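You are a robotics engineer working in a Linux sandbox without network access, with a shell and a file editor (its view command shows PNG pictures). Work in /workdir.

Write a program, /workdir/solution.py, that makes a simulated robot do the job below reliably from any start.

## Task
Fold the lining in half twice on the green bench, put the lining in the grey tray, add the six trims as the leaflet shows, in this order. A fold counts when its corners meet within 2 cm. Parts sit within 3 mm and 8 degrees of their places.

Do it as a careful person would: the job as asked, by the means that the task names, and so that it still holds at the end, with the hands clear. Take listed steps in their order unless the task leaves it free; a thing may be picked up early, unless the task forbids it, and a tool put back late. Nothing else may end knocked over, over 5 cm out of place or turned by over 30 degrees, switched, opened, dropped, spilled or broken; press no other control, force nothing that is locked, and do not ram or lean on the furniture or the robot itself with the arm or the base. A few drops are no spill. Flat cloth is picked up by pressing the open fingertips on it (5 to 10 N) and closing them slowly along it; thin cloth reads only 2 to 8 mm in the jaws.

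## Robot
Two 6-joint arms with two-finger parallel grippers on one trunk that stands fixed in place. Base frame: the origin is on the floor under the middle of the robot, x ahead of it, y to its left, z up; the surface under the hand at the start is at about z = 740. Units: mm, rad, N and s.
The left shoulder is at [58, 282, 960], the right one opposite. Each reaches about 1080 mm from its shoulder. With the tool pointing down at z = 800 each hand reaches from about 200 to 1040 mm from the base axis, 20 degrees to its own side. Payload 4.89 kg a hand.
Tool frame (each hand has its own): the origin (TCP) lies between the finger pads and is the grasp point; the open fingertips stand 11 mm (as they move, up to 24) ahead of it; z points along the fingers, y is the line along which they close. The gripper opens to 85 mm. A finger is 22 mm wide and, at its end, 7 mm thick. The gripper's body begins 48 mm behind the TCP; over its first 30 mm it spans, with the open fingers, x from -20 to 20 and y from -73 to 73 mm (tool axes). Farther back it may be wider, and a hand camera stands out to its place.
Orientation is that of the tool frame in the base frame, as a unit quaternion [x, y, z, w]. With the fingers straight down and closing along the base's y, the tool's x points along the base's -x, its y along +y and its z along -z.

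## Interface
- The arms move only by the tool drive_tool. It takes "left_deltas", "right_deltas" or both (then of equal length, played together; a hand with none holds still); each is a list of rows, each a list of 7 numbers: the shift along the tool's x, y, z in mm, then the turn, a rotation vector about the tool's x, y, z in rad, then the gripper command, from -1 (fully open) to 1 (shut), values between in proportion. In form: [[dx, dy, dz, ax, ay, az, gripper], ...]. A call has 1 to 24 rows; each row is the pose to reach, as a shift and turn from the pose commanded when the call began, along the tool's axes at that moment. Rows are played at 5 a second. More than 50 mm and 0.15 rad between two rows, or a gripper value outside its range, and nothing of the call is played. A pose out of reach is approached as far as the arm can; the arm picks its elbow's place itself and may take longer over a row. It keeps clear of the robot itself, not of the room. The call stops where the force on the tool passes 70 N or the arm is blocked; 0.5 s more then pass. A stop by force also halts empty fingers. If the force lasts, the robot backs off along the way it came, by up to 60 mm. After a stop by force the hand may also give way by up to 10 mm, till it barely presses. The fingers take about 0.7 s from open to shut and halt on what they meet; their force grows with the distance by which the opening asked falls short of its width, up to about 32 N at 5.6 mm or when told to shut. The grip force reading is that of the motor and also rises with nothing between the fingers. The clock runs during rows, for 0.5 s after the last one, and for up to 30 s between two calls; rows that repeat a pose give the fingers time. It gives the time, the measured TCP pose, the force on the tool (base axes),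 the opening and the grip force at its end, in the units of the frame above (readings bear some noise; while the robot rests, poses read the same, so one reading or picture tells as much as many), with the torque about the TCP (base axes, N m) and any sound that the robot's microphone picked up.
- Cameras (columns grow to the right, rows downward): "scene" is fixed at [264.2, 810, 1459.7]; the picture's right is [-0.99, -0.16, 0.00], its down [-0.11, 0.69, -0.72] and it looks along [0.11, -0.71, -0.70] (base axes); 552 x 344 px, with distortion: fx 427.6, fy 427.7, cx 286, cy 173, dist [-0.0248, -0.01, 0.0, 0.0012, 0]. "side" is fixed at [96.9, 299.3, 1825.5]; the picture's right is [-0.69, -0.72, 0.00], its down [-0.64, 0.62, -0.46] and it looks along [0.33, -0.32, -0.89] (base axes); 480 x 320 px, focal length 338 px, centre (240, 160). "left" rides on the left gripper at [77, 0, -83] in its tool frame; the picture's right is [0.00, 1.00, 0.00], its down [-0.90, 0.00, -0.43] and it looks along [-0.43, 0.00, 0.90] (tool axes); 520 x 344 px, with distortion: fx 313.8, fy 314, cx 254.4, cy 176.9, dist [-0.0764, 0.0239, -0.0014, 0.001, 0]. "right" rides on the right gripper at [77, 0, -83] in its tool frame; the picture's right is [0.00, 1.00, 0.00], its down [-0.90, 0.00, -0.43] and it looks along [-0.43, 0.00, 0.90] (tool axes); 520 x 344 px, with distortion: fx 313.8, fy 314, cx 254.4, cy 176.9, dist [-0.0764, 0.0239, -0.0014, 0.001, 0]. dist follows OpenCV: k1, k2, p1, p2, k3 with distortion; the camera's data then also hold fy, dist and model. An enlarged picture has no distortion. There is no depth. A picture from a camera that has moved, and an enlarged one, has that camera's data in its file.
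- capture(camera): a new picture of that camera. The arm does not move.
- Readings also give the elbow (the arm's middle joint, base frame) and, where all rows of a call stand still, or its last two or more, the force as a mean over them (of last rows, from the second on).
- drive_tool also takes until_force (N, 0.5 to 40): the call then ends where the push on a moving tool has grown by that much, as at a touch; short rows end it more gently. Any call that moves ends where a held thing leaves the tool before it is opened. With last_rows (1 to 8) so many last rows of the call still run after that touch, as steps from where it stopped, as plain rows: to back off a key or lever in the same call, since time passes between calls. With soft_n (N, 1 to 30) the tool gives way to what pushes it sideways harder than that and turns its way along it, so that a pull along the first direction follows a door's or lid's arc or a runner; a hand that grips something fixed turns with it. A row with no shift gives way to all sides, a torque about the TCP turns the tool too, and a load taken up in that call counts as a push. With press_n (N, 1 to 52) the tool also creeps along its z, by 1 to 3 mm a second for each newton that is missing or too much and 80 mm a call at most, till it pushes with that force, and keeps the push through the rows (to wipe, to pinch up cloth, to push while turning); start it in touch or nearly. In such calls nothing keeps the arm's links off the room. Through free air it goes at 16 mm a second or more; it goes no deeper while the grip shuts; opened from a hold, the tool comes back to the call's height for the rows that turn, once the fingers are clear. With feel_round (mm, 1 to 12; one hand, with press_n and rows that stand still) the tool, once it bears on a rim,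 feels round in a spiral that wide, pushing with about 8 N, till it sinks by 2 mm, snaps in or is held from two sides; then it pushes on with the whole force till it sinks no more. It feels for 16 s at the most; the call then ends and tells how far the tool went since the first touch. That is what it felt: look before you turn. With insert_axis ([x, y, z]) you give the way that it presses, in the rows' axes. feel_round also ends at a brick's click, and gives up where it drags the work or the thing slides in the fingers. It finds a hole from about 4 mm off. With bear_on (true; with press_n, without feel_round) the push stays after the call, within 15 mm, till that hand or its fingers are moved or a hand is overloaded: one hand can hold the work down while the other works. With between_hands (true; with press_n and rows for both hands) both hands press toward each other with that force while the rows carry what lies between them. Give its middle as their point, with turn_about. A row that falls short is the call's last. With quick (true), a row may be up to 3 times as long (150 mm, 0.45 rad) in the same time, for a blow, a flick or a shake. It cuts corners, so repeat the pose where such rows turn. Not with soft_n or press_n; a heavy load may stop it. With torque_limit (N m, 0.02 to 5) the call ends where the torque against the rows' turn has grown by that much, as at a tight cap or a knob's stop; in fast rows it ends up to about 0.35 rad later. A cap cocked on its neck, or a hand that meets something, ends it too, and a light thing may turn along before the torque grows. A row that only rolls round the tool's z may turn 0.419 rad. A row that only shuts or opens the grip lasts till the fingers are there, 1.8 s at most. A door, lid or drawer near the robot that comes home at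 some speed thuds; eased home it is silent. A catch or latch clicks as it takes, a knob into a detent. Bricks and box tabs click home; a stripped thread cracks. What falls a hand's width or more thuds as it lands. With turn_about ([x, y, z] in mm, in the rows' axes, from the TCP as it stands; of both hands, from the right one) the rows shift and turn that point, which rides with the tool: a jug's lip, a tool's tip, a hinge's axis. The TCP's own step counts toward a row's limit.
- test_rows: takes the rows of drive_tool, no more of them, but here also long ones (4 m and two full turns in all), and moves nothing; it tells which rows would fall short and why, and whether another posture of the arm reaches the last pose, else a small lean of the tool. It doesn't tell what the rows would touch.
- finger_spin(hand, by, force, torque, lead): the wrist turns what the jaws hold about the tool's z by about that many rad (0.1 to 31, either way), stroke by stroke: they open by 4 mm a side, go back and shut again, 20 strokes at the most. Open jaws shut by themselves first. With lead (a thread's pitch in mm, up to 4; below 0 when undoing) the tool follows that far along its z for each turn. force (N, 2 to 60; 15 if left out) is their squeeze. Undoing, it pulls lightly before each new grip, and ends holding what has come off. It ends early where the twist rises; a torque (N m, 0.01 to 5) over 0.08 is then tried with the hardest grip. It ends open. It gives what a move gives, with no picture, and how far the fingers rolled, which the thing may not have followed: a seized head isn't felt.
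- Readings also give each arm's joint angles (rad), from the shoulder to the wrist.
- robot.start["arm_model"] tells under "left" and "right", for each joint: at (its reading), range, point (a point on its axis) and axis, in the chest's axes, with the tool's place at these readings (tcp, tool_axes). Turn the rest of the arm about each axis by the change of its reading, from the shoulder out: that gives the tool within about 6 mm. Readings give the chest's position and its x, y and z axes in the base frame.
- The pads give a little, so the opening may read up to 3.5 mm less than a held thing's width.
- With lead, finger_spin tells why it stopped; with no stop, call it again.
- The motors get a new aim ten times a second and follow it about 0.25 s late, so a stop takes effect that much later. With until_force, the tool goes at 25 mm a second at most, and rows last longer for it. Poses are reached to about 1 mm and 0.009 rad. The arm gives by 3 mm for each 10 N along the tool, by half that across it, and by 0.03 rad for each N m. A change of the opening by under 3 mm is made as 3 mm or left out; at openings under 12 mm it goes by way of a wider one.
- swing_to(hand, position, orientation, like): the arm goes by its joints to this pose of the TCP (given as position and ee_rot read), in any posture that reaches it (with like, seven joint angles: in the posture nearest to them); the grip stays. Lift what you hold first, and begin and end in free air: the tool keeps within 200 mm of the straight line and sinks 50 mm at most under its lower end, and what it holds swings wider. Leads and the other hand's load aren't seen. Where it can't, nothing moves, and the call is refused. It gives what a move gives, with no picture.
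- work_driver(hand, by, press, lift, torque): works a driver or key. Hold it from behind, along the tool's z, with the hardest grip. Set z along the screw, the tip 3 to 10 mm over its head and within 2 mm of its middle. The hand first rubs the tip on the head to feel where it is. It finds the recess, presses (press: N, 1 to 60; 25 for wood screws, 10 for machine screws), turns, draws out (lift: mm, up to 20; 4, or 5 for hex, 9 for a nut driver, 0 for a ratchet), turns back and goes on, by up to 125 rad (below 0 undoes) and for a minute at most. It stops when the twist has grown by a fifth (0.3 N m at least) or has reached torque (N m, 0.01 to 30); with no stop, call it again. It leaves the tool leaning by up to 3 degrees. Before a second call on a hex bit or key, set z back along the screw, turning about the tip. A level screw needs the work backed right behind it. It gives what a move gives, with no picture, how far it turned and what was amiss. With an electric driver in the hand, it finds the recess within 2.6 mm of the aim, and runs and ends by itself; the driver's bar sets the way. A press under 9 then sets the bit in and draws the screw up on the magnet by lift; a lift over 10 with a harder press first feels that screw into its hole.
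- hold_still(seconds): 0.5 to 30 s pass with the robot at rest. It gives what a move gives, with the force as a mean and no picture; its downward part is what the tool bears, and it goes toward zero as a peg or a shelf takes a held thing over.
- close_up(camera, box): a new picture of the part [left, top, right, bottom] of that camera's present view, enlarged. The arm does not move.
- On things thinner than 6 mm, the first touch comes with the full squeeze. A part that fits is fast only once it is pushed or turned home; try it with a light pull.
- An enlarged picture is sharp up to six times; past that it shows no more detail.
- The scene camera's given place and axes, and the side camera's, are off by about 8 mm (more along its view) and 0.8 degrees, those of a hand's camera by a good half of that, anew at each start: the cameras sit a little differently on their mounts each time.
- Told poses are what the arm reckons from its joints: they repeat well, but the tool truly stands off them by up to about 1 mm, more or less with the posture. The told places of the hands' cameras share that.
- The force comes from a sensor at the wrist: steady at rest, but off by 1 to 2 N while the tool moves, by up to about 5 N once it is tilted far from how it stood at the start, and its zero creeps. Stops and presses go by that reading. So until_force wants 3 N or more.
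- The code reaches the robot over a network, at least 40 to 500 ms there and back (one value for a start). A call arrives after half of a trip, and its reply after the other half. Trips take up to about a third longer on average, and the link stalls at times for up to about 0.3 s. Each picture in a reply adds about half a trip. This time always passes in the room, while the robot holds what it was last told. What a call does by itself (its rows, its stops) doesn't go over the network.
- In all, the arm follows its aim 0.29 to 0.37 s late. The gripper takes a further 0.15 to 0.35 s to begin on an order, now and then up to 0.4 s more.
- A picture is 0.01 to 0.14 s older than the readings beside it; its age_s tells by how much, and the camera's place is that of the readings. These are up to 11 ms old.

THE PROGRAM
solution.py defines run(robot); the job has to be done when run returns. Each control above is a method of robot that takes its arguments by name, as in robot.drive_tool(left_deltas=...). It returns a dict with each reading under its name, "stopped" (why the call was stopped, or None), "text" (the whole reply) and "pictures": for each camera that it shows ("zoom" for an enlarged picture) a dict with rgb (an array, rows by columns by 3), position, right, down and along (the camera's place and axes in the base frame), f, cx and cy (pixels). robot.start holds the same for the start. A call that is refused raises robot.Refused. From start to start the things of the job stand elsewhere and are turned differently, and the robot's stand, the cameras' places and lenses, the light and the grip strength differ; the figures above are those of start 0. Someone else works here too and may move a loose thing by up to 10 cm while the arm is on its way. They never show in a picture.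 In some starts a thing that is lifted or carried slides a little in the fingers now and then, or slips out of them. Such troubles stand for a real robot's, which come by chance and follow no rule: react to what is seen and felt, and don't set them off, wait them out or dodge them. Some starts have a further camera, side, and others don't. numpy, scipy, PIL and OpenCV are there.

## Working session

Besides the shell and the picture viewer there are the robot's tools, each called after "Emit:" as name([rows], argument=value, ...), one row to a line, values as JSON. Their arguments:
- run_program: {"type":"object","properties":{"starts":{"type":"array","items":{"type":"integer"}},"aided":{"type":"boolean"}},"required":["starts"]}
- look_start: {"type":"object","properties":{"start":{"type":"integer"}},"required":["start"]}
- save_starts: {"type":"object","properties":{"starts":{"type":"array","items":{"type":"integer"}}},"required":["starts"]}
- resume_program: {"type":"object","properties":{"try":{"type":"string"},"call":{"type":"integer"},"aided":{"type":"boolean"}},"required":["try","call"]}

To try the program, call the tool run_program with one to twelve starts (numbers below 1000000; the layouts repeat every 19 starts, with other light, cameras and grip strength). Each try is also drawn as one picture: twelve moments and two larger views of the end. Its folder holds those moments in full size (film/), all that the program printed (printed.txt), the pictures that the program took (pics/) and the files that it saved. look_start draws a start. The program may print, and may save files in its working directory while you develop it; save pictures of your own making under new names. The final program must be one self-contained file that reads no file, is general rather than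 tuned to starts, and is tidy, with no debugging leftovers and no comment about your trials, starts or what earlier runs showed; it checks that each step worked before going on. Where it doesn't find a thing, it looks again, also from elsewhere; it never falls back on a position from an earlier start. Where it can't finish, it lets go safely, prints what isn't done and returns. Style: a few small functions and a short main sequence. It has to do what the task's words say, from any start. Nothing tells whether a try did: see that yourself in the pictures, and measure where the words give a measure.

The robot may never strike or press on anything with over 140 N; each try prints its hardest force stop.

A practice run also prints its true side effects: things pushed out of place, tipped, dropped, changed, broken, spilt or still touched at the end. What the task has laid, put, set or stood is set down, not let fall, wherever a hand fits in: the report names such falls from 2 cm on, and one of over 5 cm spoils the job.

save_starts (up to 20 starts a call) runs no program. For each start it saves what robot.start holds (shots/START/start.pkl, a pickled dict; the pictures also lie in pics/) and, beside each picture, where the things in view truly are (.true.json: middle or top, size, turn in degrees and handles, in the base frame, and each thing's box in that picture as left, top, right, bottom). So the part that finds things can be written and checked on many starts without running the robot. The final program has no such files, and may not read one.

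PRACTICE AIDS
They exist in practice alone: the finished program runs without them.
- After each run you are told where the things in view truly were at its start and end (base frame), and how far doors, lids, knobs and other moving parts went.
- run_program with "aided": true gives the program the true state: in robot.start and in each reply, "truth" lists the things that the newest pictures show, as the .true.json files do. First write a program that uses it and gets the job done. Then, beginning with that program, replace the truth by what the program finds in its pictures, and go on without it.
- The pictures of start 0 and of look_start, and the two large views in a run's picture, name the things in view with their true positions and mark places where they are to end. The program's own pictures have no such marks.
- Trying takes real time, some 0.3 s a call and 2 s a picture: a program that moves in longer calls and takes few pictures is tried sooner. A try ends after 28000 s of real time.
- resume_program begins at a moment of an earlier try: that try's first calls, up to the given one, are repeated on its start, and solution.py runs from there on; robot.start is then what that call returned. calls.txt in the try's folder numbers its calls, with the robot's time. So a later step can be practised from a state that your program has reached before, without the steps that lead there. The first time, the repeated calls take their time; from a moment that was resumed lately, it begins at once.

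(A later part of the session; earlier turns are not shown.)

Emit:
run_program(starts=[380,381,382,383,384,386,387,388,389,392,395,397], aided=true)

```text
start 380: the program crashed; ended at 243 s after 107 calls; force stops 0; side effects: none; picture: runs/050_start380/film.png
truly, at the start (base frame, mm): lining middle [407.0, -355.0, 753.0], its own corners [[380.0, -401.0, 741.0], [317.0, -346.0, 741.0], [361.0, -203.0, 741.0], [522.0, -417.0, 741.0]], 38% lying open; green bench top [620.0, 125.0, 740.0], turned 90.0 degrees; grey tray top [360.0, 170.0, 746.0], turned -90.0 degrees; small webbing roll middle [540.0, 433.0, 761.0], turned -9.0 degrees; small thread cone middle [466.0, 446.0, 788.0], turned -84.0 degrees; zip tape roll middle [418.0, 368.0, 764.0], turned -84.0 degrees; wound bobbin middle [406.0, 421.0, 755.0], turned 35.0 degrees; wound bobbin middle [357.0, 361.0, 755.0], turned -50.0 degrees; strap buckle middle [247.0, 392.0, 755.0], turned 75.0 degrees; tray leaflet middle [690.0, -10.0, 873.0], turned -90.0 degrees; roll of pouch cloth middle [854.0, -400.0, 782.0], turned -180.0 degrees; trims board middle [400.0, 401.0, 747.0], turned -84.0 degrees; roll of pouch cloth middle [969.0, -410.0, 790.0], turned -180.0 degrees; grey tray middle [420.0, 170.0, 774.0], turned -90.0 degrees
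truly, at the end (base frame, mm): lining middle [426.0, -151.0, 744.0], its own corners [[508.0, -213.0, 741.0], [509.0, -195.0, 757.0], [510.0, -222.0, 742.0], [513.0, -206.0, 741.0]], 26% lying open; green bench top [620.0, 125.0, 740.0], turned 90.0 degrees; grey tray top [360.0, 170.0, 746.0], turned -90.0 degrees; small webbing roll middle [540.0, 433.0, 761.0], turned -9.0 degrees; small thread cone middle [466.0, 446.0, 788.0], turned -84.0 degrees; zip tape roll middle [418.0, 368.0, 764.0], turned -84.0 degrees; wound bobbin middle [406.0, 421.0, 755.0], turned 35.0 degrees; wound bobbin middle [357.0, 361.0, 755.0], turned -50.0 degrees; strap buckle middle [247.0, 392.0, 755.0], turned 75.0 degrees; tray leaflet middle [690.0, -10.0, 873.0], turned -90.0 degrees; roll of pouch cloth middle [854.0, -400.0, 782.0], turned -180.0 degrees; grey tray middle [420.0, 170.0, 774.0], turned -90.0 degrees
Traceback (most recent call last):
  File "solution.py", line 893, in run
    middle = second_fold(rig, bench, strip, take_corners(rig))
  File "solution.py", line 834, in g
    try: r = f(*a, **k)
             ~^^^^^^^^^
  File "solution.py", line 765, in second_fold
    rig.shift(HANDS, 120 * Z)
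    ~~~~~~~~~^^^^^^^^^^^^^^^^
  File "solution.py", line 274, in shift
    return self.move({hand: [(self.place(hand) + by, None)] for hand in hands}, **options)
           ~~~~~~~~~^^^^^^^^^^^^^^^^^^^^^^^^^^^^^^^^^^^^^^^^^^^^^^^^^^^^^^^^^^^^^^^^^^^^^^
  File "solution.py", line 262, in move
    last = self.drive(rows, **options)
  File "solution.py", line 223, in drive
    raise Failed('an arm could not get where it had to')
<run_path>.Failed: an arm could not get where it had to

During handling of the above exception, another exception occurred:

Traceback (most recent call last):
  File "solution.py", line 899, in run
    log('RESULT FAILED', e, st(rig)); rig.look('left'); rig.look('right'); put_down(rig)
                                                                           ~~~~~~~~^^^^^
  File "solution.py", line 834, in g
    try: r = f(*a, **k)
             ~^^^^^^^^^
  File "solution.py", line 545, in put_down
    rig.shift(HANDS, 60 * Z, step=25)
    ~~~~~~~~~^^^^^^^^^^^^^^^^^^^^^^^^
  File "solution.py", line 274, in shift
    return self.move({hand: [(self.place(hand) + by, None)] for hand in hands}, **options)
           ~~~~~~~~~^^^^^^^^^^^^^^^^^^^^^^^^^^^^^^^^^^^^^^^^^^^^^^^^^^^^^^^^^^^^^^^^^^^^^^
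  File "solution.py", line 262, in move
    last = self.drive(rows, **options)
  File "solution.py", line 223, in drive
    raise Failed('an arm could not get where it had to')
<run_path>.Failed: an arm could not get where it had to

start 381: the program crashed; ended at 262 s after 108 calls; force stops 0; side effects: none; picture: runs/050_start381/film.png
truly, at the start (base frame, mm): lining middle [535.0, -412.0, 753.0], its own corners [[493.0, -449.0, 741.0], [447.0, -378.0, 741.0], [543.0, -260.0, 741.0], [619.0, -509.0, 741.0]], 39% lying open; green bench top [670.0, 75.0, 740.0], turned 90.0 degrees; grey tray top [410.0, 120.0, 746.0], turned -90.0 degrees; small webbing roll middle [586.0, 300.0, 761.0], turned -94.0 degrees; small thread cone middle [585.0, 474.0, 759.0], turned 177.0 degrees; zip tape roll middle [476.0, 308.0, 764.0], turned -94.0 degrees; wound bobbin middle [457.0, 366.0, 755.0], turned 154.0 degrees; wound bobbin middle [401.0, 367.0, 755.0], turned 131.0 degrees; strap buckle middle [313.0, 347.0, 757.0], turned -23.0 degrees; grey tray middle [470.0, 120.0, 774.0], turned -90.0 degrees; tray leaflet middle [740.0, -60.0, 873.0], turned -90.0 degrees; trims board middle [464.0, 344.0, 747.0], turned -94.0 degrees; roll of pouch cloth middle [904.0, -450.0, 782.0], turned -180.0 degrees
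truly, at the end (base frame, mm): lining middle [389.0, -153.0, 744.0], its own corners [[478.0, -207.0, 741.0], [475.0, -193.0, 763.0], [478.0, -210.0, 744.0], [482.0, -201.0, 741.0]], 26% lying open; green bench top [670.0, 75.0, 740.0], turned 90.0 degrees; grey tray top [410.0, 120.0, 746.0], turned -90.0 degrees; small webbing roll middle [586.0, 300.0, 761.0], turned -94.0 degrees; small thread cone middle [585.0, 474.0, 759.0], turned 177.0 degrees; zip tape roll middle [476.0, 308.0, 764.0], turned -94.0 degrees; wound bobbin middle [457.0, 366.0, 755.0], turned 154.0 degrees; wound bobbin middle [401.0, 367.0, 755.0], turned 131.0 degrees; strap buckle middle [313.0, 347.0, 757.0], turned -23.0 degrees; tray leaflet middle [740.0, -60.0, 873.0], turned -90.0 degrees; grey tray middle [470.0, 120.0, 774.0], turned -90.0 degrees
Traceback (most recent call last):
  File "solution.py", line 893, in run
    middle = second_fold(rig, bench, strip, take_corners(rig))
  File "solution.py", line 834, in g
    try: r = f(*a, **k)
             ~^^^^^^^^^
  File "solution.py", line 765, in second_fold
    rig.shift(HANDS, 120 * Z)
    ~~~~~~~~~^^^^^^^^^^^^^^^^
  File "solution.py", line 274, in shift
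    return self.move({hand: [(self.place(hand) + by, None)] for hand in hands}, **options)
           ~~~~~~~~~^^^^^^^^^^^^^^^^^^^^^^^^^^^^^^^^^^^^^^^^^^^^^^^^^^^^^^^^^^^^^^^^^^^^^^
  File "solution.py", line 262, in move
    last = self.drive(rows, **options)
  File "solution.py", line 223, in drive
    raise Failed('an arm could not get where it had to')
<run_path>.Failed: an arm could not get where it had to

During handling of the above exception, another exception occurred:

Traceback (most recent call last):
  File "solution.py", line 899, in run
    log('RESULT FAILED', e, st(rig)); rig.look('left'); rig.look('right'); put_down(rig)
                                                                           ~~~~~~~~^^^^^
  File "solution.py", line 834, in g
    try: r = f(*a, **k)
             ~^^^^^^^^^
  File "solution.py", line 545, in put_down
    rig.shift(HANDS, 60 * Z, step=25)
    ~~~~~~~~~^^^^^^^^^^^^^^^^^^^^^^^^
  File "solution.py", line 274, in shift
    return self.move({hand: [(self.place(hand) + by, None)] for hand in hands}, **options)
           ~~~~~~~~~^^^^^^^^^^^^^^^^^^^^^^^^^^^^^^^^^^^^^^^^^^^^^^^^^^^^^^^^^^^^^^^^^^^^^^
  File "solution.py", line 262, in move
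    last = self.drive(rows, **options)
  File "solution.py", line 223, in drive
    raise Failed('an arm could not get where it had to')
<run_path>.Failed: an arm could not get where it had to

start 382: the program ran to its end; ended at 153 s after 85 calls; force stops 0; side effects: none; picture: runs/050_start382/film.png
truly, at the start (base frame, mm): lining middle [426.0, -448.0, 758.0], its own corners [[394.0, -480.0, 741.0], [342.0, -437.0, 755.0], [368.0, -394.0, 745.0], [524.0, -515.0, 741.0]], 27% lying open; green bench top [620.0, 125.0, 740.0], turned 90.0 degrees; grey tray top [360.0, 170.0, 746.0], turned -90.0 degrees; small webbing roll middle [582.0, 346.0, 760.0], turned -114.0 degrees; small thread cone middle [529.0, 421.0, 788.0], turned 93.0 degrees; zip tape roll middle [418.0, 372.0, 764.0], turned -18.0 degrees; wound bobbin middle [312.0, 428.0, 755.0], turned -132.0 degrees; wound bobbin middle [407.0, 433.0, 755.0], turned 87.0 degrees; strap buckle middle [295.0, 350.0, 759.0], turned 19.0 degrees; tray leaflet middle [690.0, -10.0, 873.0], turned -90.0 degrees; grey tray middle [420.0, 170.0, 774.0], turned -90.0 degrees; trims board middle [415.0, 390.0, 747.0], turned -90.0 degrees
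truly, at the end (base frame, mm): lining middle [426.0, -448.0, 758.0], its own corners [[394.0, -480.0, 741.0], [342.0, -437.0, 755.0], [368.0, -394.0, 745.0], [524.0, -515.0, 741.0]], 27% lying open; green bench top [620.0, 125.0, 740.0], turned 90.0 degrees; grey tray top [360.0, 170.0, 746.0], turned -90.0 degrees; small webbing roll middle [582.0, 346.0, 760.0], turned -114.0 degrees; small thread cone middle [529.0, 421.0, 788.0], turned 93.0 degrees; zip tape roll middle [418.0, 372.0, 764.0], turned -18.0 degrees; wound bobbin middle [312.0, 428.0, 755.0], turned -132.0 degrees; wound bobbin middle [407.0, 433.0, 755.0], turned 87.0 degrees; strap buckle middle [295.0, 350.0, 759.0], turned 19.0 degrees; roll of pouch cloth middle [854.0, -400.0, 782.0], turned -180.0 degrees

start 383: the program crashed; ended at 318 s after 125 calls; force stops 0; side effects: none; picture: runs/050_start383/film.png
truly, at the start (base frame, mm): lining middle [524.0, -470.0, 755.0], its own corners [[510.0, -512.0, 741.0], [435.0, -485.0, 744.0], [473.0, -320.0, 741.0], [630.0, -528.0, 741.0]], 36% lying open; green bench top [720.0, 25.0, 740.0], turned 90.0 degrees; grey tray top [460.0, 70.0, 746.0], turned -90.0 degrees; small webbing roll middle [608.0, 373.0, 760.0], turned -4.0 degrees; small thread cone middle [434.0, 339.0, 788.0], turned 68.0 degrees; zip tape roll middle [547.0, 258.0, 764.0], turned -88.0 degrees; wound bobbin middle [497.0, 314.0, 755.0], turned 154.0 degrees; wound bobbin middle [479.0, 265.0, 755.0], turned -88.0 degrees; strap buckle middle [360.0, 263.0, 753.0], turned -165.0 degrees; grey tray middle [520.0, 70.0, 774.0], turned -90.0 degrees; trims board middle [531.0, 292.0, 747.0], turned -88.0 degrees; tray leaflet middle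 [790.0, -110.0, 873.0], turned -90.0 degrees; roll of pouch cloth middle [954.0, -500.0, 782.0], turned -180.0 degrees
truly, at the end (base frame, mm): lining middle [463.0, -179.0, 744.0], its own corners [[529.0, -253.0, 741.0], [540.0, -260.0, 746.0], [541.0, -236.0, 760.0], [530.0, -246.0, 740.0]], 27% lying open; green bench top [720.0, 25.0, 740.0], turned 90.0 degrees; grey tray top [460.0, 70.0, 746.0], turned -90.0 degrees; small webbing roll middle [608.0, 373.0, 760.0], turned -4.0 degrees; small thread cone middle [434.0, 339.0, 788.0], turned 68.0 degrees; zip tape roll middle [547.0, 258.0, 764.0], turned -88.0 degrees; wound bobbin middle [497.0, 314.0, 755.0], turned 154.0 degrees; wound bobbin middle [479.0, 265.0, 755.0], turned -88.0 degrees; strap buckle middle [360.0, 263.0, 753.0], turned -165.0 degrees; tray leaflet middle [790.0, -110.0, 873.0], turned -90.0 degrees; grey tray middle [520.0, 70.0, 774.0], turned -90.0 degrees
Traceback (most recent call last):
  File "solution.py", line 893, in run
    middle = second_fold(rig, bench, strip, take_corners(rig))
  File "solution.py", line 834, in g
    try: r = f(*a, **k)
             ~^^^^^^^^^
  File "solution.py", line 765, in second_fold
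    rig.shift(HANDS, 120 * Z)
    ~~~~~~~~~^^^^^^^^^^^^^^^^
  File "solution.py", line 274, in shift
    return self.move({hand: [(self.place(hand) + by, None)] for hand in hands}, **options)
           ~~~~~~~~~^^^^^^^^^^^^^^^^^^^^^^^^^^^^^^^^^^^^^^^^^^^^^^^^^^^^^^^^^^^^^^^^^^^^^^
  File "solution.py", line 262, in move
    last = self.drive(rows, **options)
  File "solution.py", line 223, in drive
    raise Failed('an arm could not get where it had to')
<run_path>.Failed: an arm could not get where it had to

During handling of the above exception, another exception occurred:

Traceback (most recent call last):
  File "solution.py", line 899, in run
    log('RESULT FAILED', e, st(rig)); rig.look('left'); rig.look('right'); put_down(rig)
                                                                           ~~~~~~~~^^^^^
  File "solution.py", line 834, in g
    try: r = f(*a, **k)
             ~^^^^^^^^^
  File "solution.py", line 545, in put_down
    rig.shift(HANDS, 60 * Z, step=25)
    ~~~~~~~~~^^^^^^^^^^^^^^^^^^^^^^^^
  File "solution.py", line 274, in shift
    return self.move({hand: [(self.place(hand) + by, None)] for hand in hands}, **options)
           ~~~~~~~~~^^^^^^^^^^^^^^^^^^^^^^^^^^^^^^^^^^^^^^^^^^^^^^^^^^^^^^^^^^^^^^^^^^^^^^
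  File "solution.py", line 262, in move
    last = self.drive(rows, **options)
  File "solution.py", line 223, in drive
    raise Failed('an arm could not get where it had to')
<run_path>.Failed: an arm could not get where it had to

start 384: the program crashed; ended at 286 s after 138 calls; force stops 0; side effects: none; picture: runs/050_start384/film.png
truly, at the start (base frame, mm): lining middle [366.0, -433.0, 759.0], its own corners [[320.0, -468.0, 741.0], [298.0, -389.0, 747.0], [323.0, -369.0, 760.0], [451.0, -514.0, 741.0]], 27% lying open; green bench top [620.0, 125.0, 740.0], turned 90.0 degrees; grey tray top [360.0, 170.0, 746.0], turned -90.0 degrees; small webbing roll middle [543.0, 357.0, 761.0], turned 56.0 degrees; small thread cone middle [482.0, 448.0, 788.0], turned -81.0 degrees; zip tape roll middle [435.0, 351.0, 764.0], turned 38.0 degrees; wound bobbin middle [394.0, 424.0, 755.0], turned -47.0 degrees; wound bobbin middle [351.0, 334.0, 755.0], turned 75.0 degrees; strap buckle middle [274.0, 421.0, 759.0], turned -33.0 degrees; tray leaflet middle [691.0, -38.0, 873.0], turned -90.0 degrees; grey tray middle [420.0, 170.0, 774.0], turned -90.0 degrees; trims board middle [396.0, 383.0, 747.0], turned -91.0 degrees; roll of pouch cloth middle [854.0, -400.0, 782.0], turned -180.0 degrees
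truly, at the end (base frame, mm): lining middle [432.0, -140.0, 744.0], its own corners [[506.0, -208.0, 741.0], [516.0, -187.0, 757.0], [512.0, -205.0, 759.0], [513.0, -207.0, 741.0]], 27% lying open; green bench top [620.0, 125.0, 740.0], turned 90.0 degrees; grey tray top [360.0, 170.0, 746.0], turned -90.0 degrees; small webbing roll middle [543.0, 357.0, 761.0], turned 56.0 degrees; small thread cone middle [482.0, 448.0, 788.0], turned -81.0 degrees; zip tape roll middle [435.0, 351.0, 764.0], turned 38.0 degrees; wound bobbin middle [394.0, 424.0, 755.0], turned -47.0 degrees; wound bobbin middle [351.0, 334.0, 755.0], turned 75.0 degrees; strap buckle middle [274.0, 421.0, 759.0], turned -33.0 degrees; tray leaflet middle [691.0, -38.0, 873.0], turned -90.0 degrees; grey tray middle [420.0, 170.0, 774.0], turned -90.0 degrees; roll of pouch cloth middle [854.0, -400.0, 782.0], turned -180.0 degrees
Traceback (most recent call last):
  File "solution.py", line 893, in run
    middle = second_fold(rig, bench, strip, take_corners(rig))
  File "solution.py", line 834, in g
    try: r = f(*a, **k)
             ~^^^^^^^^^
  File "solution.py", line 765, in second_fold
    rig.shift(HANDS, 120 * Z)
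    ~~~~~~~~~^^^^^^^^^^^^^^^^
  File "solution.py", line 274, in shift
    return self.move({hand: [(self.place(hand) + by, None)] for hand in hands}, **options)
           ~~~~~~~~~^^^^^^^^^^^^^^^^^^^^^^^^^^^^^^^^^^^^^^^^^^^^^^^^^^^^^^^^^^^^^^^^^^^^^^
  File "solution.py", line 262, in move
    last = self.drive(rows, **options)
  File "solution.py", line 223, in drive
    raise Failed('an arm could not get where it had to')
<run_path>.Failed: an arm could not get where it had to

During handling of the above exception, another exception occurred:

Traceback (most recent call last):
  File "solution.py", line 899, in run
    log('RESULT FAILED', e, st(rig)); rig.look('left'); rig.look('right'); put_down(rig)
                                                                           ~~~~~~~~^^^^^
  File "solution.py", line 834, in g
    try: r = f(*a, **k)
             ~^^^^^^^^^
  File "solution.py", line 545, in put_down
    rig.shift(HANDS, 60 * Z, step=25)
    ~~~~~~~~~^^^^^^^^^^^^^^^^^^^^^^^^
  File "solution.py", line 274, in shift
    return self.move({hand: [(self.place(hand) + by, None)] for hand in hands}, **options)
           ~~~~~~~~~^^^^^^^^^^^^^^^^^^^^^^^^^^^^^^^^^^^^^^^^^^^^^^^^^^^^^^^^^^^^^^^^^^^^^^
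  File "solution.py", line 262, in move
    last = self.drive(rows, **options)
  File "solution.py", line 223, in drive
    raise Failed('an arm could not get where it had to')
<run_path>.Failed: an arm could not get where it had to

start 386: the program crashed; ended at 272 s after 135 calls; force stops 0; side effects: none; picture: runs/050_start386/film.png
truly, at the start (base frame, mm): lining middle [458.0, -534.0, 754.0], its own corners [[429.0, -572.0, 741.0], [367.0, -522.0, 742.0], [404.0, -438.0, 749.0], [570.0, -592.0, 741.0]], 33% lying open; green bench top [620.0, 25.0, 740.0], turned 90.0 degrees; grey tray top [360.0, 70.0, 746.0], turned -90.0 degrees; small webbing roll middle [564.0, 312.0, 761.0], turned 98.0 degrees; small thread cone middle [442.0, 431.0, 759.0], turned -173.0 degrees; zip tape roll middle [418.0, 240.0, 764.0], turned -80.0 degrees; wound bobbin middle [317.0, 251.0, 755.0], turned -170.0 degrees; wound bobbin middle [321.0, 328.0, 755.0], turned 23.0 degrees; strap buckle middle [245.0, 306.0, 752.0], turned -90.0 degrees; tray leaflet middle [690.0, -110.0, 873.0], turned -90.0 degrees; roll of pouch cloth middle [854.0, -500.0, 782.0], turned -180.0 degrees; trims board middle [415.0, 290.0, 747.0], turned -90.0 degrees; grey tray middle [420.0, 70.0, 774.0], turned -90.0 degrees; roll of pouch cloth middle [969.0, -510.0, 790.0], turned -180.0 degrees
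truly, at the end (base frame, mm): lining middle [433.0, -190.0, 744.0], its own corners [[512.0, -255.0, 741.0], [523.0, -244.0, 746.0], [511.0, -263.0, 748.0], [516.0, -253.0, 741.0]], 26% lying open; green bench top [620.0, 25.0, 740.0], turned 90.0 degrees; grey tray top [360.0, 70.0, 746.0], turned -90.0 degrees; small webbing roll middle [564.0, 312.0, 761.0], turned 98.0 degrees; small thread cone middle [442.0, 431.0, 759.0], turned -173.0 degrees; zip tape roll middle [418.0, 240.0, 764.0], turned -80.0 degrees; wound bobbin middle [317.0, 251.0, 755.0], turned -170.0 degrees; wound bobbin middle [321.0, 328.0, 755.0], turned 23.0 degrees; strap buckle middle [245.0, 306.0, 752.0], turned -90.0 degrees; tray leaflet middle [690.0, -110.0, 873.0], turned -90.0 degrees; grey tray middle [420.0, 70.0, 774.0], turned -90.0 degrees
Traceback (most recent call last):
  File "solution.py", line 893, in run
    middle = second_fold(rig, bench, strip, take_corners(rig))
  File "solution.py", line 834, in g
    try: r = f(*a, **k)
             ~^^^^^^^^^
  File "solution.py", line 765, in second_fold
    rig.shift(HANDS, 120 * Z)
    ~~~~~~~~~^^^^^^^^^^^^^^^^
  File "solution.py", line 274, in shift
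    return self.move({hand: [(self.place(hand) + by, None)] for hand in hands}, **options)
           ~~~~~~~~~^^^^^^^^^^^^^^^^^^^^^^^^^^^^^^^^^^^^^^^^^^^^^^^^^^^^^^^^^^^^^^^^^^^^^^
  File "solution.py", line 262, in move
    last = self.drive(rows, **options)
  File "solution.py", line 223, in drive
    raise Failed('an arm could not get where it had to')
<run_path>.Failed: an arm could not get where it had to

During handling of the above exception, another exception occurred:

Traceback (most recent call last):
  File "solution.py", line 899, in run
    log('RESULT FAILED', e, st(rig)); rig.look('left'); rig.look('right'); put_down(rig)
                                                                           ~~~~~~~~^^^^^
  File "solution.py", line 834, in g
    try: r = f(*a, **k)
             ~^^^^^^^^^
  File "solution.py", line 545, in put_down
    rig.shift(HANDS, 60 * Z, step=25)
    ~~~~~~~~~^^^^^^^^^^^^^^^^^^^^^^^^
  File "solution.py", line 274, in shift
    return self.move({hand: [(self.place(hand) + by, None)] for hand in hands}, **options)
           ~~~~~~~~~^^^^^^^^^^^^^^^^^^^^^^^^^^^^^^^^^^^^^^^^^^^^^^^^^^^^^^^^^^^^^^^^^^^^^^
  File "solution.py", line 262, in move
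    last = self.drive(rows, **options)
  File "solution.py", line 223, in drive
    raise Failed('an arm could not get where it had to')
<run_path>.Failed: an arm could not get where it had to

start 387: the program ran to its end; ended at 188 s after 97 calls; force stops 0; side effects: none; picture: runs/050_start387/film.png
truly, at the start (base frame, mm): lining middle [359.0, -552.0, 758.0], its own corners [[320.0, -564.0, 741.0], [282.0, -499.0, 750.0], [344.0, -476.0, 791.0], [409.0, -661.0, 741.0]], 29% lying open; green bench top [620.0, 25.0, 740.0], turned 90.0 degrees; grey tray top [360.0, 70.0, 746.0], turned -90.0 degrees; small webbing roll middle [563.0, 351.0, 761.0], turned -111.0 degrees; small thread cone middle [469.0, 332.0, 788.0], turned -87.0 degrees; zip tape roll middle [418.0, 257.0, 764.0], turned -87.0 degrees; wound bobbin middle [400.0, 317.0, 755.0], turned -38.0 degrees; wound bobbin middle [350.0, 264.0, 755.0], turned -87.0 degrees; strap buckle middle [271.0, 353.0, 755.0], turned 64.0 degrees; grey tray middle [420.0, 70.0, 774.0], turned -90.0 degrees; trims board middle [401.0, 291.0, 747.0], turned -87.0 degrees; tray leaflet middle [690.0, -110.0, 873.0], turned -90.0 degrees
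truly, at the end (base frame, mm): lining middle [389.0, -272.0, 742.0], its own corners [[236.0, -427.0, 741.0], [250.0, -119.0, 741.0], [528.0, -108.0, 741.0], [539.0, -424.0, 741.0]], 93% lying open; green bench top [620.0, 25.0, 740.0], turned 90.0 degrees; grey tray top [360.0, 70.0, 746.0], turned -90.0 degrees; small webbing roll middle [563.0, 351.0, 761.0], turned -111.0 degrees; small thread cone middle [469.0, 332.0, 788.0], turned -87.0 degrees; zip tape roll middle [418.0, 257.0, 764.0], turned -87.0 degrees; wound bobbin middle [400.0, 317.0, 755.0], turned -38.0 degrees; wound bobbin middle [350.0, 264.0, 755.0], turned -87.0 degrees; strap buckle middle [271.0, 353.0, 755.0], turned 64.0 degrees; grey tray middle [420.0, 70.0, 774.0], turned -90.0 degrees; tray leaflet middle [690.0, -110.0, 873.0], turned -90.0 degrees; trims board middle [401.0, 291.0, 747.0], turned -87.0 degrees

start 388: the program ran to its end; ended at 335 s after 158 calls; force stops 0; side effects: none; picture: runs/050_start388/film.png
truly, at the start (base frame, mm): lining middle [442.0, -526.0, 756.0], its own corners [[397.0, -546.0, 741.0], [368.0, -474.0, 748.0], [443.0, -446.0, 747.0], [493.0, -634.0, 741.0]], 32% lying open; green bench top [670.0, 75.0, 740.0], turned 90.0 degrees; grey tray top [410.0, 120.0, 746.0], turned -90.0 degrees; small webbing roll middle [634.0, 401.0, 759.0], turned -174.0 degrees; small thread cone middle [489.0, 402.0, 788.0], turned -18.0 degrees; zip tape roll middle [480.0, 305.0, 764.0], turned -90.0 degrees; wound bobbin middle [418.0, 344.0, 755.0], turned 171.0 degrees; wound bobbin middle [373.0, 383.0, 755.0], turned -103.0 degrees; strap buckle middle [565.0, 313.0, 755.0], turned 3.0 degrees; tray leaflet middle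 [740.0, -60.0, 873.0], turned -90.0 degrees; trims board middle [465.0, 340.0, 747.0], turned -90.0 degrees; grey tray middle [470.0, 120.0, 774.0], turned -90.0 degrees; roll of pouch cloth middle [904.0, -450.0, 782.0], turned -180.0 degrees
truly, at the end (base frame, mm): lining middle [480.0, -230.0, 743.0], its own corners [[331.0, -387.0, 741.0], [336.0, -72.0, 741.0], [610.0, -87.0, 772.0], [582.0, -368.0, 741.0]], 86% lying open; green bench top [670.0, 75.0, 740.0], turned 90.0 degrees; grey tray top [410.0, 120.0, 746.0], turned -90.0 degrees; small webbing roll middle [634.0, 401.0, 759.0], turned -174.0 degrees; small thread cone middle [489.0, 402.0, 788.0], turned -18.0 degrees; zip tape roll middle [480.0, 305.0, 764.0], turned -90.0 degrees; wound bobbin middle [418.0, 344.0, 755.0], turned 171.0 degrees; wound bobbin middle [373.0, 383.0, 755.0], turned -103.0 degrees; strap buckle middle [565.0, 313.0, 755.0], turned 3.0 degrees; tray leaflet middle [740.0, -60.0, 873.0], turned -90.0 degrees; grey tray middle [470.0, 120.0, 774.0], turned -90.0 degrees; roll of pouch cloth middle [904.0, -450.0, 782.0], turned -180.0 degrees; trims board middle [465.0, 340.0, 747.0], turned -90.0 degrees

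start 389: the program ran to its end; ended at 391 s after 161 calls; force stops 0; side effects: none; picture: runs/050_start389/film.png
truly, at the start (base frame, mm): lining middle [388.0, -389.0, 755.0], its own corners [[360.0, -418.0, 741.0], [299.0, -371.0, 745.0], [355.0, -286.0, 741.0], [481.0, -476.0, 741.0]], 32% lying open; green bench top [620.0, 175.0, 740.0], turned 90.0 degrees; grey tray top [360.0, 220.0, 746.0], turned -90.0 degrees; small webbing roll middle [570.0, 451.0, 761.0], turned 163.0 degrees; small thread cone middle [461.0, 476.0, 788.0], turned -113.0 degrees; zip tape roll middle [417.0, 391.0, 764.0], turned -4.0 degrees; wound bobbin middle [399.0, 465.0, 755.0], turned 105.0 degrees; wound bobbin middle [362.0, 415.0, 755.0], turned -90.0 degrees; strap buckle middle [279.0, 424.0, 759.0], turned 163.0 degrees; tray leaflet middle [690.0, 40.0, 873.0], turned -90.0 degrees; trims board middle [415.0, 440.0, 747.0], turned -90.0 degrees; roll of pouch cloth middle [854.0, -350.0, 782.0], turned -180.0 degrees; grey tray middle [420.0, 220.0, 774.0], turned -90.0 degrees
truly, at the end (base frame, mm): lining middle [412.0, -122.0, 742.0], its own corners [[251.0, -270.0, 745.0], [283.0, 36.0, 760.0], [519.0, 23.0, 741.0], [541.0, -278.0, 741.0]], 88% lying open; green bench top [620.0, 175.0, 740.0], turned 90.0 degrees; grey tray top [360.0, 220.0, 746.0], turned -90.0 degrees; small webbing roll middle [570.0, 451.0, 761.0], turned 163.0 degrees; small thread cone middle [461.0, 476.0, 788.0], turned -113.0 degrees; zip tape roll middle [417.0, 391.0, 764.0], turned -4.0 degrees; wound bobbin middle [399.0, 465.0, 755.0], turned 105.0 degrees; wound bobbin middle [362.0, 415.0, 755.0], turned -90.0 degrees; strap buckle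 middle [279.0, 424.0, 759.0], turned 163.0 degrees; tray leaflet middle [690.0, 40.0, 873.0], turned -90.0 degrees; grey tray middle [420.0, 220.0, 774.0], turned -90.0 degrees; roll of pouch cloth middle [854.0, -350.0, 782.0], turned -180.0 degrees; trims board middle [415.0, 440.0, 747.0], turned -90.0 degrees

start 392: the program ran to its end; ended at 366 s after 155 calls; force stops 0; side effects: none; picture: runs/050_start392/film.png
truly, at the start (base frame, mm): lining middle [437.0, -505.0, 757.0], its own corners [[404.0, -528.0, 741.0], [350.0, -473.0, 741.0], [394.0, -463.0, 773.0], [513.0, -596.0, 741.0]], 28% lying open; green bench top [670.0, 75.0, 740.0], turned 90.0 degrees; grey tray top [410.0, 120.0, 746.0], turned -90.0 degrees; small webbing roll middle [490.0, 392.0, 761.0], turned 176.0 degrees; small thread cone middle [588.0, 473.0, 759.0], turned -164.0 degrees; zip tape roll middle [501.0, 302.0, 764.0], turned 120.0 degrees; wound bobbin middle [412.0, 380.0, 755.0], turned -90.0 degrees; wound bobbin middle [409.0, 332.0, 755.0], turned 83.0 degrees; strap buckle middle [327.0, 366.0, 759.0], turned 7.0 degrees; tray leaflet middle [740.0, -60.0, 873.0], turned -90.0 degrees; grey tray middle [470.0, 120.0, 774.0], turned -90.0 degrees; trims board middle [465.0, 340.0, 747.0], turned -90.0 degrees
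truly, at the end (base frame, mm): lining middle [453.0, -245.0, 742.0], its own corners [[319.0, -419.0, 741.0], [285.0, -107.0, 741.0], [586.0, -75.0, 743.0], [576.0, -367.0, 741.0]], 92% lying open; green bench top [670.0, 75.0, 740.0], turned 90.0 degrees; grey tray top [410.0, 120.0, 746.0], turned -90.0 degrees; small webbing roll middle [490.0, 392.0, 761.0], turned 176.0 degrees; small thread cone middle [588.0, 473.0, 759.0], turned -164.0 degrees; zip tape roll middle [501.0, 302.0, 764.0], turned 120.0 degrees; wound bobbin middle [412.0, 380.0, 755.0], turned -90.0 degrees; wound bobbin middle [409.0, 332.0, 755.0], turned 83.0 degrees; strap buckle middle [327.0, 366.0, 759.0], turned 7.0 degrees; tray leaflet middle [740.0, -60.0, 873.0], turned -90.0 degrees; grey tray middle [470.0, 120.0, 774.0], turned -90.0 degrees; roll of pouch cloth middle [904.0, -450.0, 782.0], turned -180.0 degrees; trims board middle [465.0, 340.0, 747.0], turned -90.0 degrees

start 395: the program crashed; ended at 290 s after 139 calls; force stops 0; side effects: none; picture: runs/050_start395/film.png
truly, at the start (base frame, mm): lining middle [479.0, -492.0, 757.0], its own corners [[443.0, -518.0, 741.0], [434.0, -497.0, 758.0], [440.0, -371.0, 741.0], [587.0, -550.0, 741.0]], 31% lying open; green bench top [670.0, 75.0, 740.0], turned 90.0 degrees; grey tray top [410.0, 120.0, 746.0], turned -90.0 degrees; small webbing roll middle [611.0, 299.0, 761.0], turned -123.0 degrees; small thread cone middle [539.0, 429.0, 784.0], turned -84.0 degrees; zip tape roll middle [480.0, 305.0, 764.0], turned -90.0 degrees; wound bobbin middle [370.0, 293.0, 755.0], turned 114.0 degrees; wound bobbin middle [411.0, 358.0, 755.0], turned -111.0 degrees; strap buckle middle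 [332.0, 344.0, 760.0], turned -177.0 degrees; grey tray middle [470.0, 120.0, 774.0], turned -90.0 degrees; tray leaflet middle [740.0, -60.0, 873.0], turned -90.0 degrees; trims board middle [465.0, 340.0, 747.0], turned -90.0 degrees
truly, at the end (base frame, mm): lining middle [412.0, -135.0, 744.0], its own corners [[489.0, -202.0, 748.0], [496.0, -198.0, 751.0], [495.0, -195.0, 761.0], [462.0, -203.0, 741.0]], 26% lying open; green bench top [670.0, 75.0, 740.0], turned 90.0 degrees; grey tray top [410.0, 120.0, 746.0], turned -90.0 degrees; small webbing roll middle [611.0, 299.0, 761.0], turned -123.0 degrees; small thread cone middle [539.0, 429.0, 784.0], turned -84.0 degrees; zip tape roll middle [480.0, 305.0, 764.0], turned -90.0 degrees; wound bobbin middle [370.0, 293.0, 755.0], turned 114.0 degrees; wound bobbin middle [411.0, 358.0, 755.0], turned -111.0 degrees; strap buckle middle [332.0, 344.0, 760.0], turned -177.0 degrees; tray leaflet middle [740.0, -60.0, 873.0], turned -90.0 degrees; grey tray middle [470.0, 120.0, 774.0], turned -90.0 degrees
Traceback (most recent call last):
  File "solution.py", line 894, in run
    packet = find_lining(rig, middle); rig.look('right', [180, 90, 340, 200]); park(rig, 'right'); rel('RESULT packet ' + _short(packet).split('[\'')[0])
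  File "solution.py", line 834, in g
    try: r = f(*a, **k)
             ~^^^^^^^^^
  File "solution.py", line 471, in find_lining
    rig.rise(HANDS, TRAVEL - 100)
    ~~~~~~~~^^^^^^^^^^^^^^^^^^^^^
  File "solution.py", line 279, in rise
    self.move({hand: [(at(self.place(hand), z), None)] for hand in low})
    ~~~~~~~~~^^^^^^^^^^^^^^^^^^^^^^^^^^^^^^^^^^^^^^^^^^^^^^^^^^^^^^^^^^^
  File "solution.py", line 262, in move
    last = self.drive(rows, **options)
  File "solution.py", line 223, in drive
    raise Failed('an arm could not get where it had to')
<run_path>.Failed: an arm could not get where it had to

During handling of the above exception, another exception occurred:

Traceback (most recent call last):
  File "solution.py", line 899, in run
    log('RESULT FAILED', e, st(rig)); rig.look('left'); rig.look('right'); put_down(rig)
                                                                           ~~~~~~~~^^^^^
  File "solution.py", line 834, in g
    try: r = f(*a, **k)
             ~^^^^^^^^^
  File "solution.py", line 545, in put_down
    rig.shift(HANDS, 60 * Z, step=25)
    ~~~~~~~~~^^^^^^^^^^^^^^^^^^^^^^^^
  File "solution.py", line 274, in shift
    return self.move({hand: [(self.place(hand) + by, None)] for hand in hands}, **options)
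           ~~~~~~~~~^^^^^^^^^^^^^^^^^^^^^^^^^^^^^^^^^^^^^^^^^^^^^^^^^^^^^^^^^^^^^^^^^^^^^^
  File "solution.py", line 262, in move
    last = self.drive(rows, **options)
  File "solution.py", line 223, in drive
    raise Failed('an arm could not get where it had to')
<run_path>.Failed: an arm could not get where it had to

start 397: the program ran to its end; ended at 370 s after 159 calls; force stops 0; side effects: none; picture: runs/050_start397/film.png
truly, at the start (base frame, mm): lining middle [485.0, -383.0, 756.0], its own corners [[445.0, -404.0, 741.0], [433.0, -383.0, 754.0], [452.0, -308.0, 743.0], [557.0, -458.0, 741.0]], 26% lying open; green bench top [620.0, 125.0, 740.0], turned 90.0 degrees; grey tray top [360.0, 170.0, 746.0], turned -90.0 degrees; small webbing roll middle [543.0, 357.0, 761.0], turned -89.0 degrees; small thread cone middle [447.0, 481.0, 784.0], turned -148.0 degrees; zip tape roll middle [425.0, 341.0, 764.0], turned -79.0 degrees; wound bobbin middle [363.0, 428.0, 755.0], turned -89.0 degrees; wound bobbin middle [364.0, 363.0, 755.0], turned -89.0 degrees; strap buckle middle [275.0, 368.0, 758.0], turned 126.0 degrees; tray leaflet middle [692.0, -66.0, 873.0], turned -90.0 degrees; roll of pouch cloth middle [854.0, -400.0, 782.0], turned -180.0 degrees; grey tray middle [420.0, 170.0, 774.0], turned -90.0 degrees; trims board middle [417.0, 389.0, 747.0], turned -89.0 degrees; roll of pouch cloth middle [969.0, -410.0, 790.0], turned -180.0 degrees
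truly, at the end (base frame, mm): lining middle [398.0, -171.0, 743.0], its own corners [[531.0, -332.0, 741.0], [545.0, -25.0, 742.0], [283.0, -9.0, 741.0], [253.0, -296.0, 745.0]], 87% lying open; green bench top [620.0, 125.0, 740.0], turned 90.0 degrees; grey tray top [360.0, 170.0, 746.0], turned -90.0 degrees; small webbing roll middle [543.0, 357.0, 761.0], turned -89.0 degrees; small thread cone middle [447.0, 481.0, 784.0], turned -148.0 degrees; zip tape roll middle [425.0, 341.0, 764.0], turned -79.0 degrees; wound bobbin middle [363.0, 428.0, 755.0], turned -89.0 degrees; wound bobbin middle [364.0, 363.0, 755.0], turned -89.0 degrees; strap buckle middle [275.0, 368.0, 758.0], turned 126.0 degrees; tray leaflet middle [700.0, -56.0, 873.0], turned -88.0 degrees; grey tray middle [420.0, 170.0, 774.0], turned -90.0 degrees; roll of pouch cloth middle [854.0, -400.0, 782.0], turned -180.0 degrees; trims board middle [417.0, 389.0, 747.0], turned -89.0 degrees
```

```bash
cd /workdir; for d in runs/050*; do echo "== $d"; grep -hE "VARIANT|RESULT|FAILED|site|Error" $d/log.txt $d/printed.txt | cut -c1-200; done
```

```text
== runs/050_start380
VARIANT 6 {}
site [ 404.3 -174.5] wall -726.0
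RESULT spread after 1
RESULT strip True [[505, -335, 741], [506, -21, 741], [508, -17, 741], [508, -331, 741]] sides [5, 314, 4, 314] open 0.51 top 753.0 {}
second_fold FAILED an arm could not get where it had to
RESULT FAILED an arm could not get where it had to l[ 487.1 -239.7  841.5] F[ 0.5 -1.   0.2] g20.0/0.1 r[ 356.3 -205.7  859.2] F[0.2 0.5 0.7] g20.0/0.0
put_down FAILED an arm could not get where it had to
    log('RESULT FAILED', e, st(rig)); rig.look('left'); rig.look('right'); put_down(rig)
== runs/050_start381
VARIANT 3 {}
site [ 453.4 -226.2] wall -774.0
RESULT spread after 1
RESULT strip True [[507, -387, 742], [506, -73, 741], [509, -66, 741], [511, -382, 741]] sides [6, 314, 7, 316] open 0.53 top 753.0 {}
second_fold FAILED an arm could not get where it had to
RESULT FAILED an arm could not get where it had to l[ 457.1 -247.1  890.9] F[-0.1 -1.5  0.4] g20.4/0.1 r[ 326.1 -207.   939.2] F[-0.1  0.  -1. ] g19.9/0.0
put_down FAILED an arm could not get where it had to
    log('RESULT FAILED', e, st(rig)); rig.look('left'); rig.look('right'); put_down(rig)
== runs/050_start382
VARIANT 9 {}
site [ 403.4 -178.3] wall -722.0
pinch FAILED an arm could not get where it had to
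lay_out FAILED an arm could not get where it had to
FAILED an arm could not get where it had to l[ 395.2 -355.8  985.9] F[ 0.3 -0.2  0.3] g42.2/0.0 r[ 512.8 -494.3  983.8] F[0.3 0.1 0.3] g42.2/0.0
pinch FAILED an arm could not get where it had to
lay_out FAILED an arm could not get where it had to
FAILED an arm could not get where it had to l[ 392.4 -355.9  983.2] F[0.1 0.1 0.5] g42.2/0.0 r[ 514.5 -494.5  984.2] F[-0.2  0.3  0.3] g42.2/0.1
pinch FAILED an arm could not get where it had to
lay_out FAILED an arm could not get where it had to
FAILED an arm could not get where it had to l[ 393.7 -355.6  986.5] F[0.3 0.2 0.5] g42.2/0.0 r[ 513.1 -495.2  984.6] F[-0.2  0.1  0.2] g41.6/0.2
pinch FAILED an arm could not get where it had to
lay_out FAILED an arm could not get where it had to
FAILED an arm could not get where it had to l[ 393.9 -356.9  985.6] F[-0.3 -0.4  0.5] g42.2/0.1 r[ 513.7 -495.4  984.2] F[0.1 0.2 0.3] g41.9/0.2
pinch FAILED an arm could not get where it had to
lay_out FAILED an arm could not get where it had to
FAILED an arm could not get where it had to l[ 394.5 -355.3  985.4] F[0.  0.3 0.5] g42.2/0.0 r[ 513.7 -494.9  984.5] F[0.3 0.1 0.1] g42.2/0.0
pinch FAILED an arm could not get where it had to
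lay_out FAILED an arm could not get where it had to
FAILED an arm could not get where it had to l[ 394.1 -356.8  986.3] F[0.3 0.1 0.2] g42.2/0.0 r[ 513.3 -495.2  984.2] F[0.1 0.3 0.3] g42.2/0.0
pinch FAILED an arm could not get where it had to
lay_out FAILED an arm could not get where it had to
FAILED an arm could not get where it had to l[ 390.5 -355.4  984.9] F[0.4 0.2 0.2] g42.2/0.1 r[ 512.4 -494.7  984.1] F[0.1 0.1 0. ] g42.2/0.1
RESULT not spread
== runs/050_start383
VARIANT 5 {'ll': 0, 'a1': 40}
site [ 504.8 -274.2] wall -830.0
RESULT spread after 2
RESULT strip True [[530, -433, 741], [526, -119, 741], [495, -112, 741], [530, -425, 741]] sides [8, 314, 31, 314] open 0.5 top 756.0 {}
second_fold FAILED an arm could not get where it had to
RESULT FAILED an arm could not get where it had to l[ 501.2 -264.1  904.1] F[-0.1  0.4  0.3] g19.6/0.1 r[ 372.4 -217.2  938.9] F[0.1 0.5 0.8] g19.9/0.1
put_down FAILED an arm could not get where it had to
    log('RESULT FAILED', e, st(rig)); rig.look('left'); rig.look('right'); put_down(rig)
== runs/050_start384
VARIANT 7 {'swing': 28, 'lift': (50, -55, 130)}
site [ 405.4 -174.2] wall -726.0
RESULT spread after 3
RESULT strip True [[506, -332, 741], [507, -18, 741], [511, -15, 741], [512, -333, 741]] sides [6, 314, 5, 318] open 0.53 top 753.0 {}
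second_fold FAILED an arm could not get where it had to
RESULT FAILED an arm could not get where it had to l[ 490.5 -232.1  870. ] F[-2.  -0.7 -2. ] g20.4/0.1 r[ 352.7 -195.9  899.9] F[ 1.3 -0.1  0.1] g19.6/0.0
put_down FAILED an arm could not get where it had to
    log('RESULT FAILED', e, st(rig)); rig.look('left'); rig.look('right'); put_down(rig)
== runs/050_start386
VARIANT 8 {'ll': 0, 'a1': 40}
site [ 404. -274.] wall -826.0
RESULT spread after 3
RESULT strip True [[509, -430, 741], [508, -118, 741], [510, -111, 741], [511, -428, 741]] sides [2, 312, 7, 317] open 0.5 top 750.0 {}
second_fold FAILED an arm could not get where it had to
RESULT FAILED an arm could not get where it had to l[ 482.5 -270.4  873.1] F[-0.4 -0.8  1. ] g19.9/0.0 r[ 353.  -241.1  899.6] F[ 0.8  0.1 -0.2] g19.7/0.2
put_down FAILED an arm could not get where it had to
    log('RESULT FAILED', e, st(rig)); rig.look('left'); rig.look('right'); put_down(rig)
== runs/050_start387
VARIANT 1 {'swing': 28, 'lift': (50, -55, 130)}
site [ 402.3 -274.7] wall -826.0
RESULT spread after 3
pinch FAILED the lining is not in the fingers
first_fold FAILED the lining is not in the fingers
RESULT FAILED the lining is not in the fingers l[ 390.4 -133.8  764.9] F[-0.2 -0.6  5.4] g2.0/33.3 r[ 383.7 -415.7  765.9] F[1.1 0.4 1.6] g0.0/27.3
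== runs/050_start388
VARIANT 2 {'ll': 0, 'a1': 40}
site [ 453.4 -226.2] wall -774.0
RESULT not spread
== runs/050_start389
VARIANT 0 {}
site [ 404. -126.] wall -674.0
RESULT not spread
== runs/050_start392
VARIANT 11 {'ll': 0, 'a1': 40}
site [ 453.4 -226.2] wall -778.0
RESULT not spread
== runs/050_start395
VARIANT 4 {'swing': 28, 'lift': (50, -55, 130)}
site [ 453.4 -226.2] wall -778.0
RESULT spread after 3
RESULT strip True [[503, -383, 753], [512, -73, 741], [474, -64, 741], [478, -381, 741]] sides [27, 310, 39, 317] open 0.5 top 756.0 {}
find_lining FAILED an arm could not get where it had to
RESULT FAILED an arm could not get where it had to l[ 466.1 -228.5  942.4] F[ 0.4 -1.4 -0.9] g20.3/0.1 r[ 331.  -182.3  959.9] F[ 0.4 -0.1 -0.8] g19.9/0.1
put_down FAILED an arm could not get where it had to
    packet = find_lining(rig, middle); rig.look('right', [180, 90, 340, 200]); park(rig, 'right'); rel('RESULT packet ' + _short(packet).split('[\'')[0])
    log('RESULT FAILED', e, st(rig)); rig.look('left'); rig.look('right'); put_down(rig)
== runs/050_start397
VARIANT 10 {'swing': 28, 'lift': (50, -55, 130)}
site [ 404. -174.] wall -726.0
RESULT not spread
```

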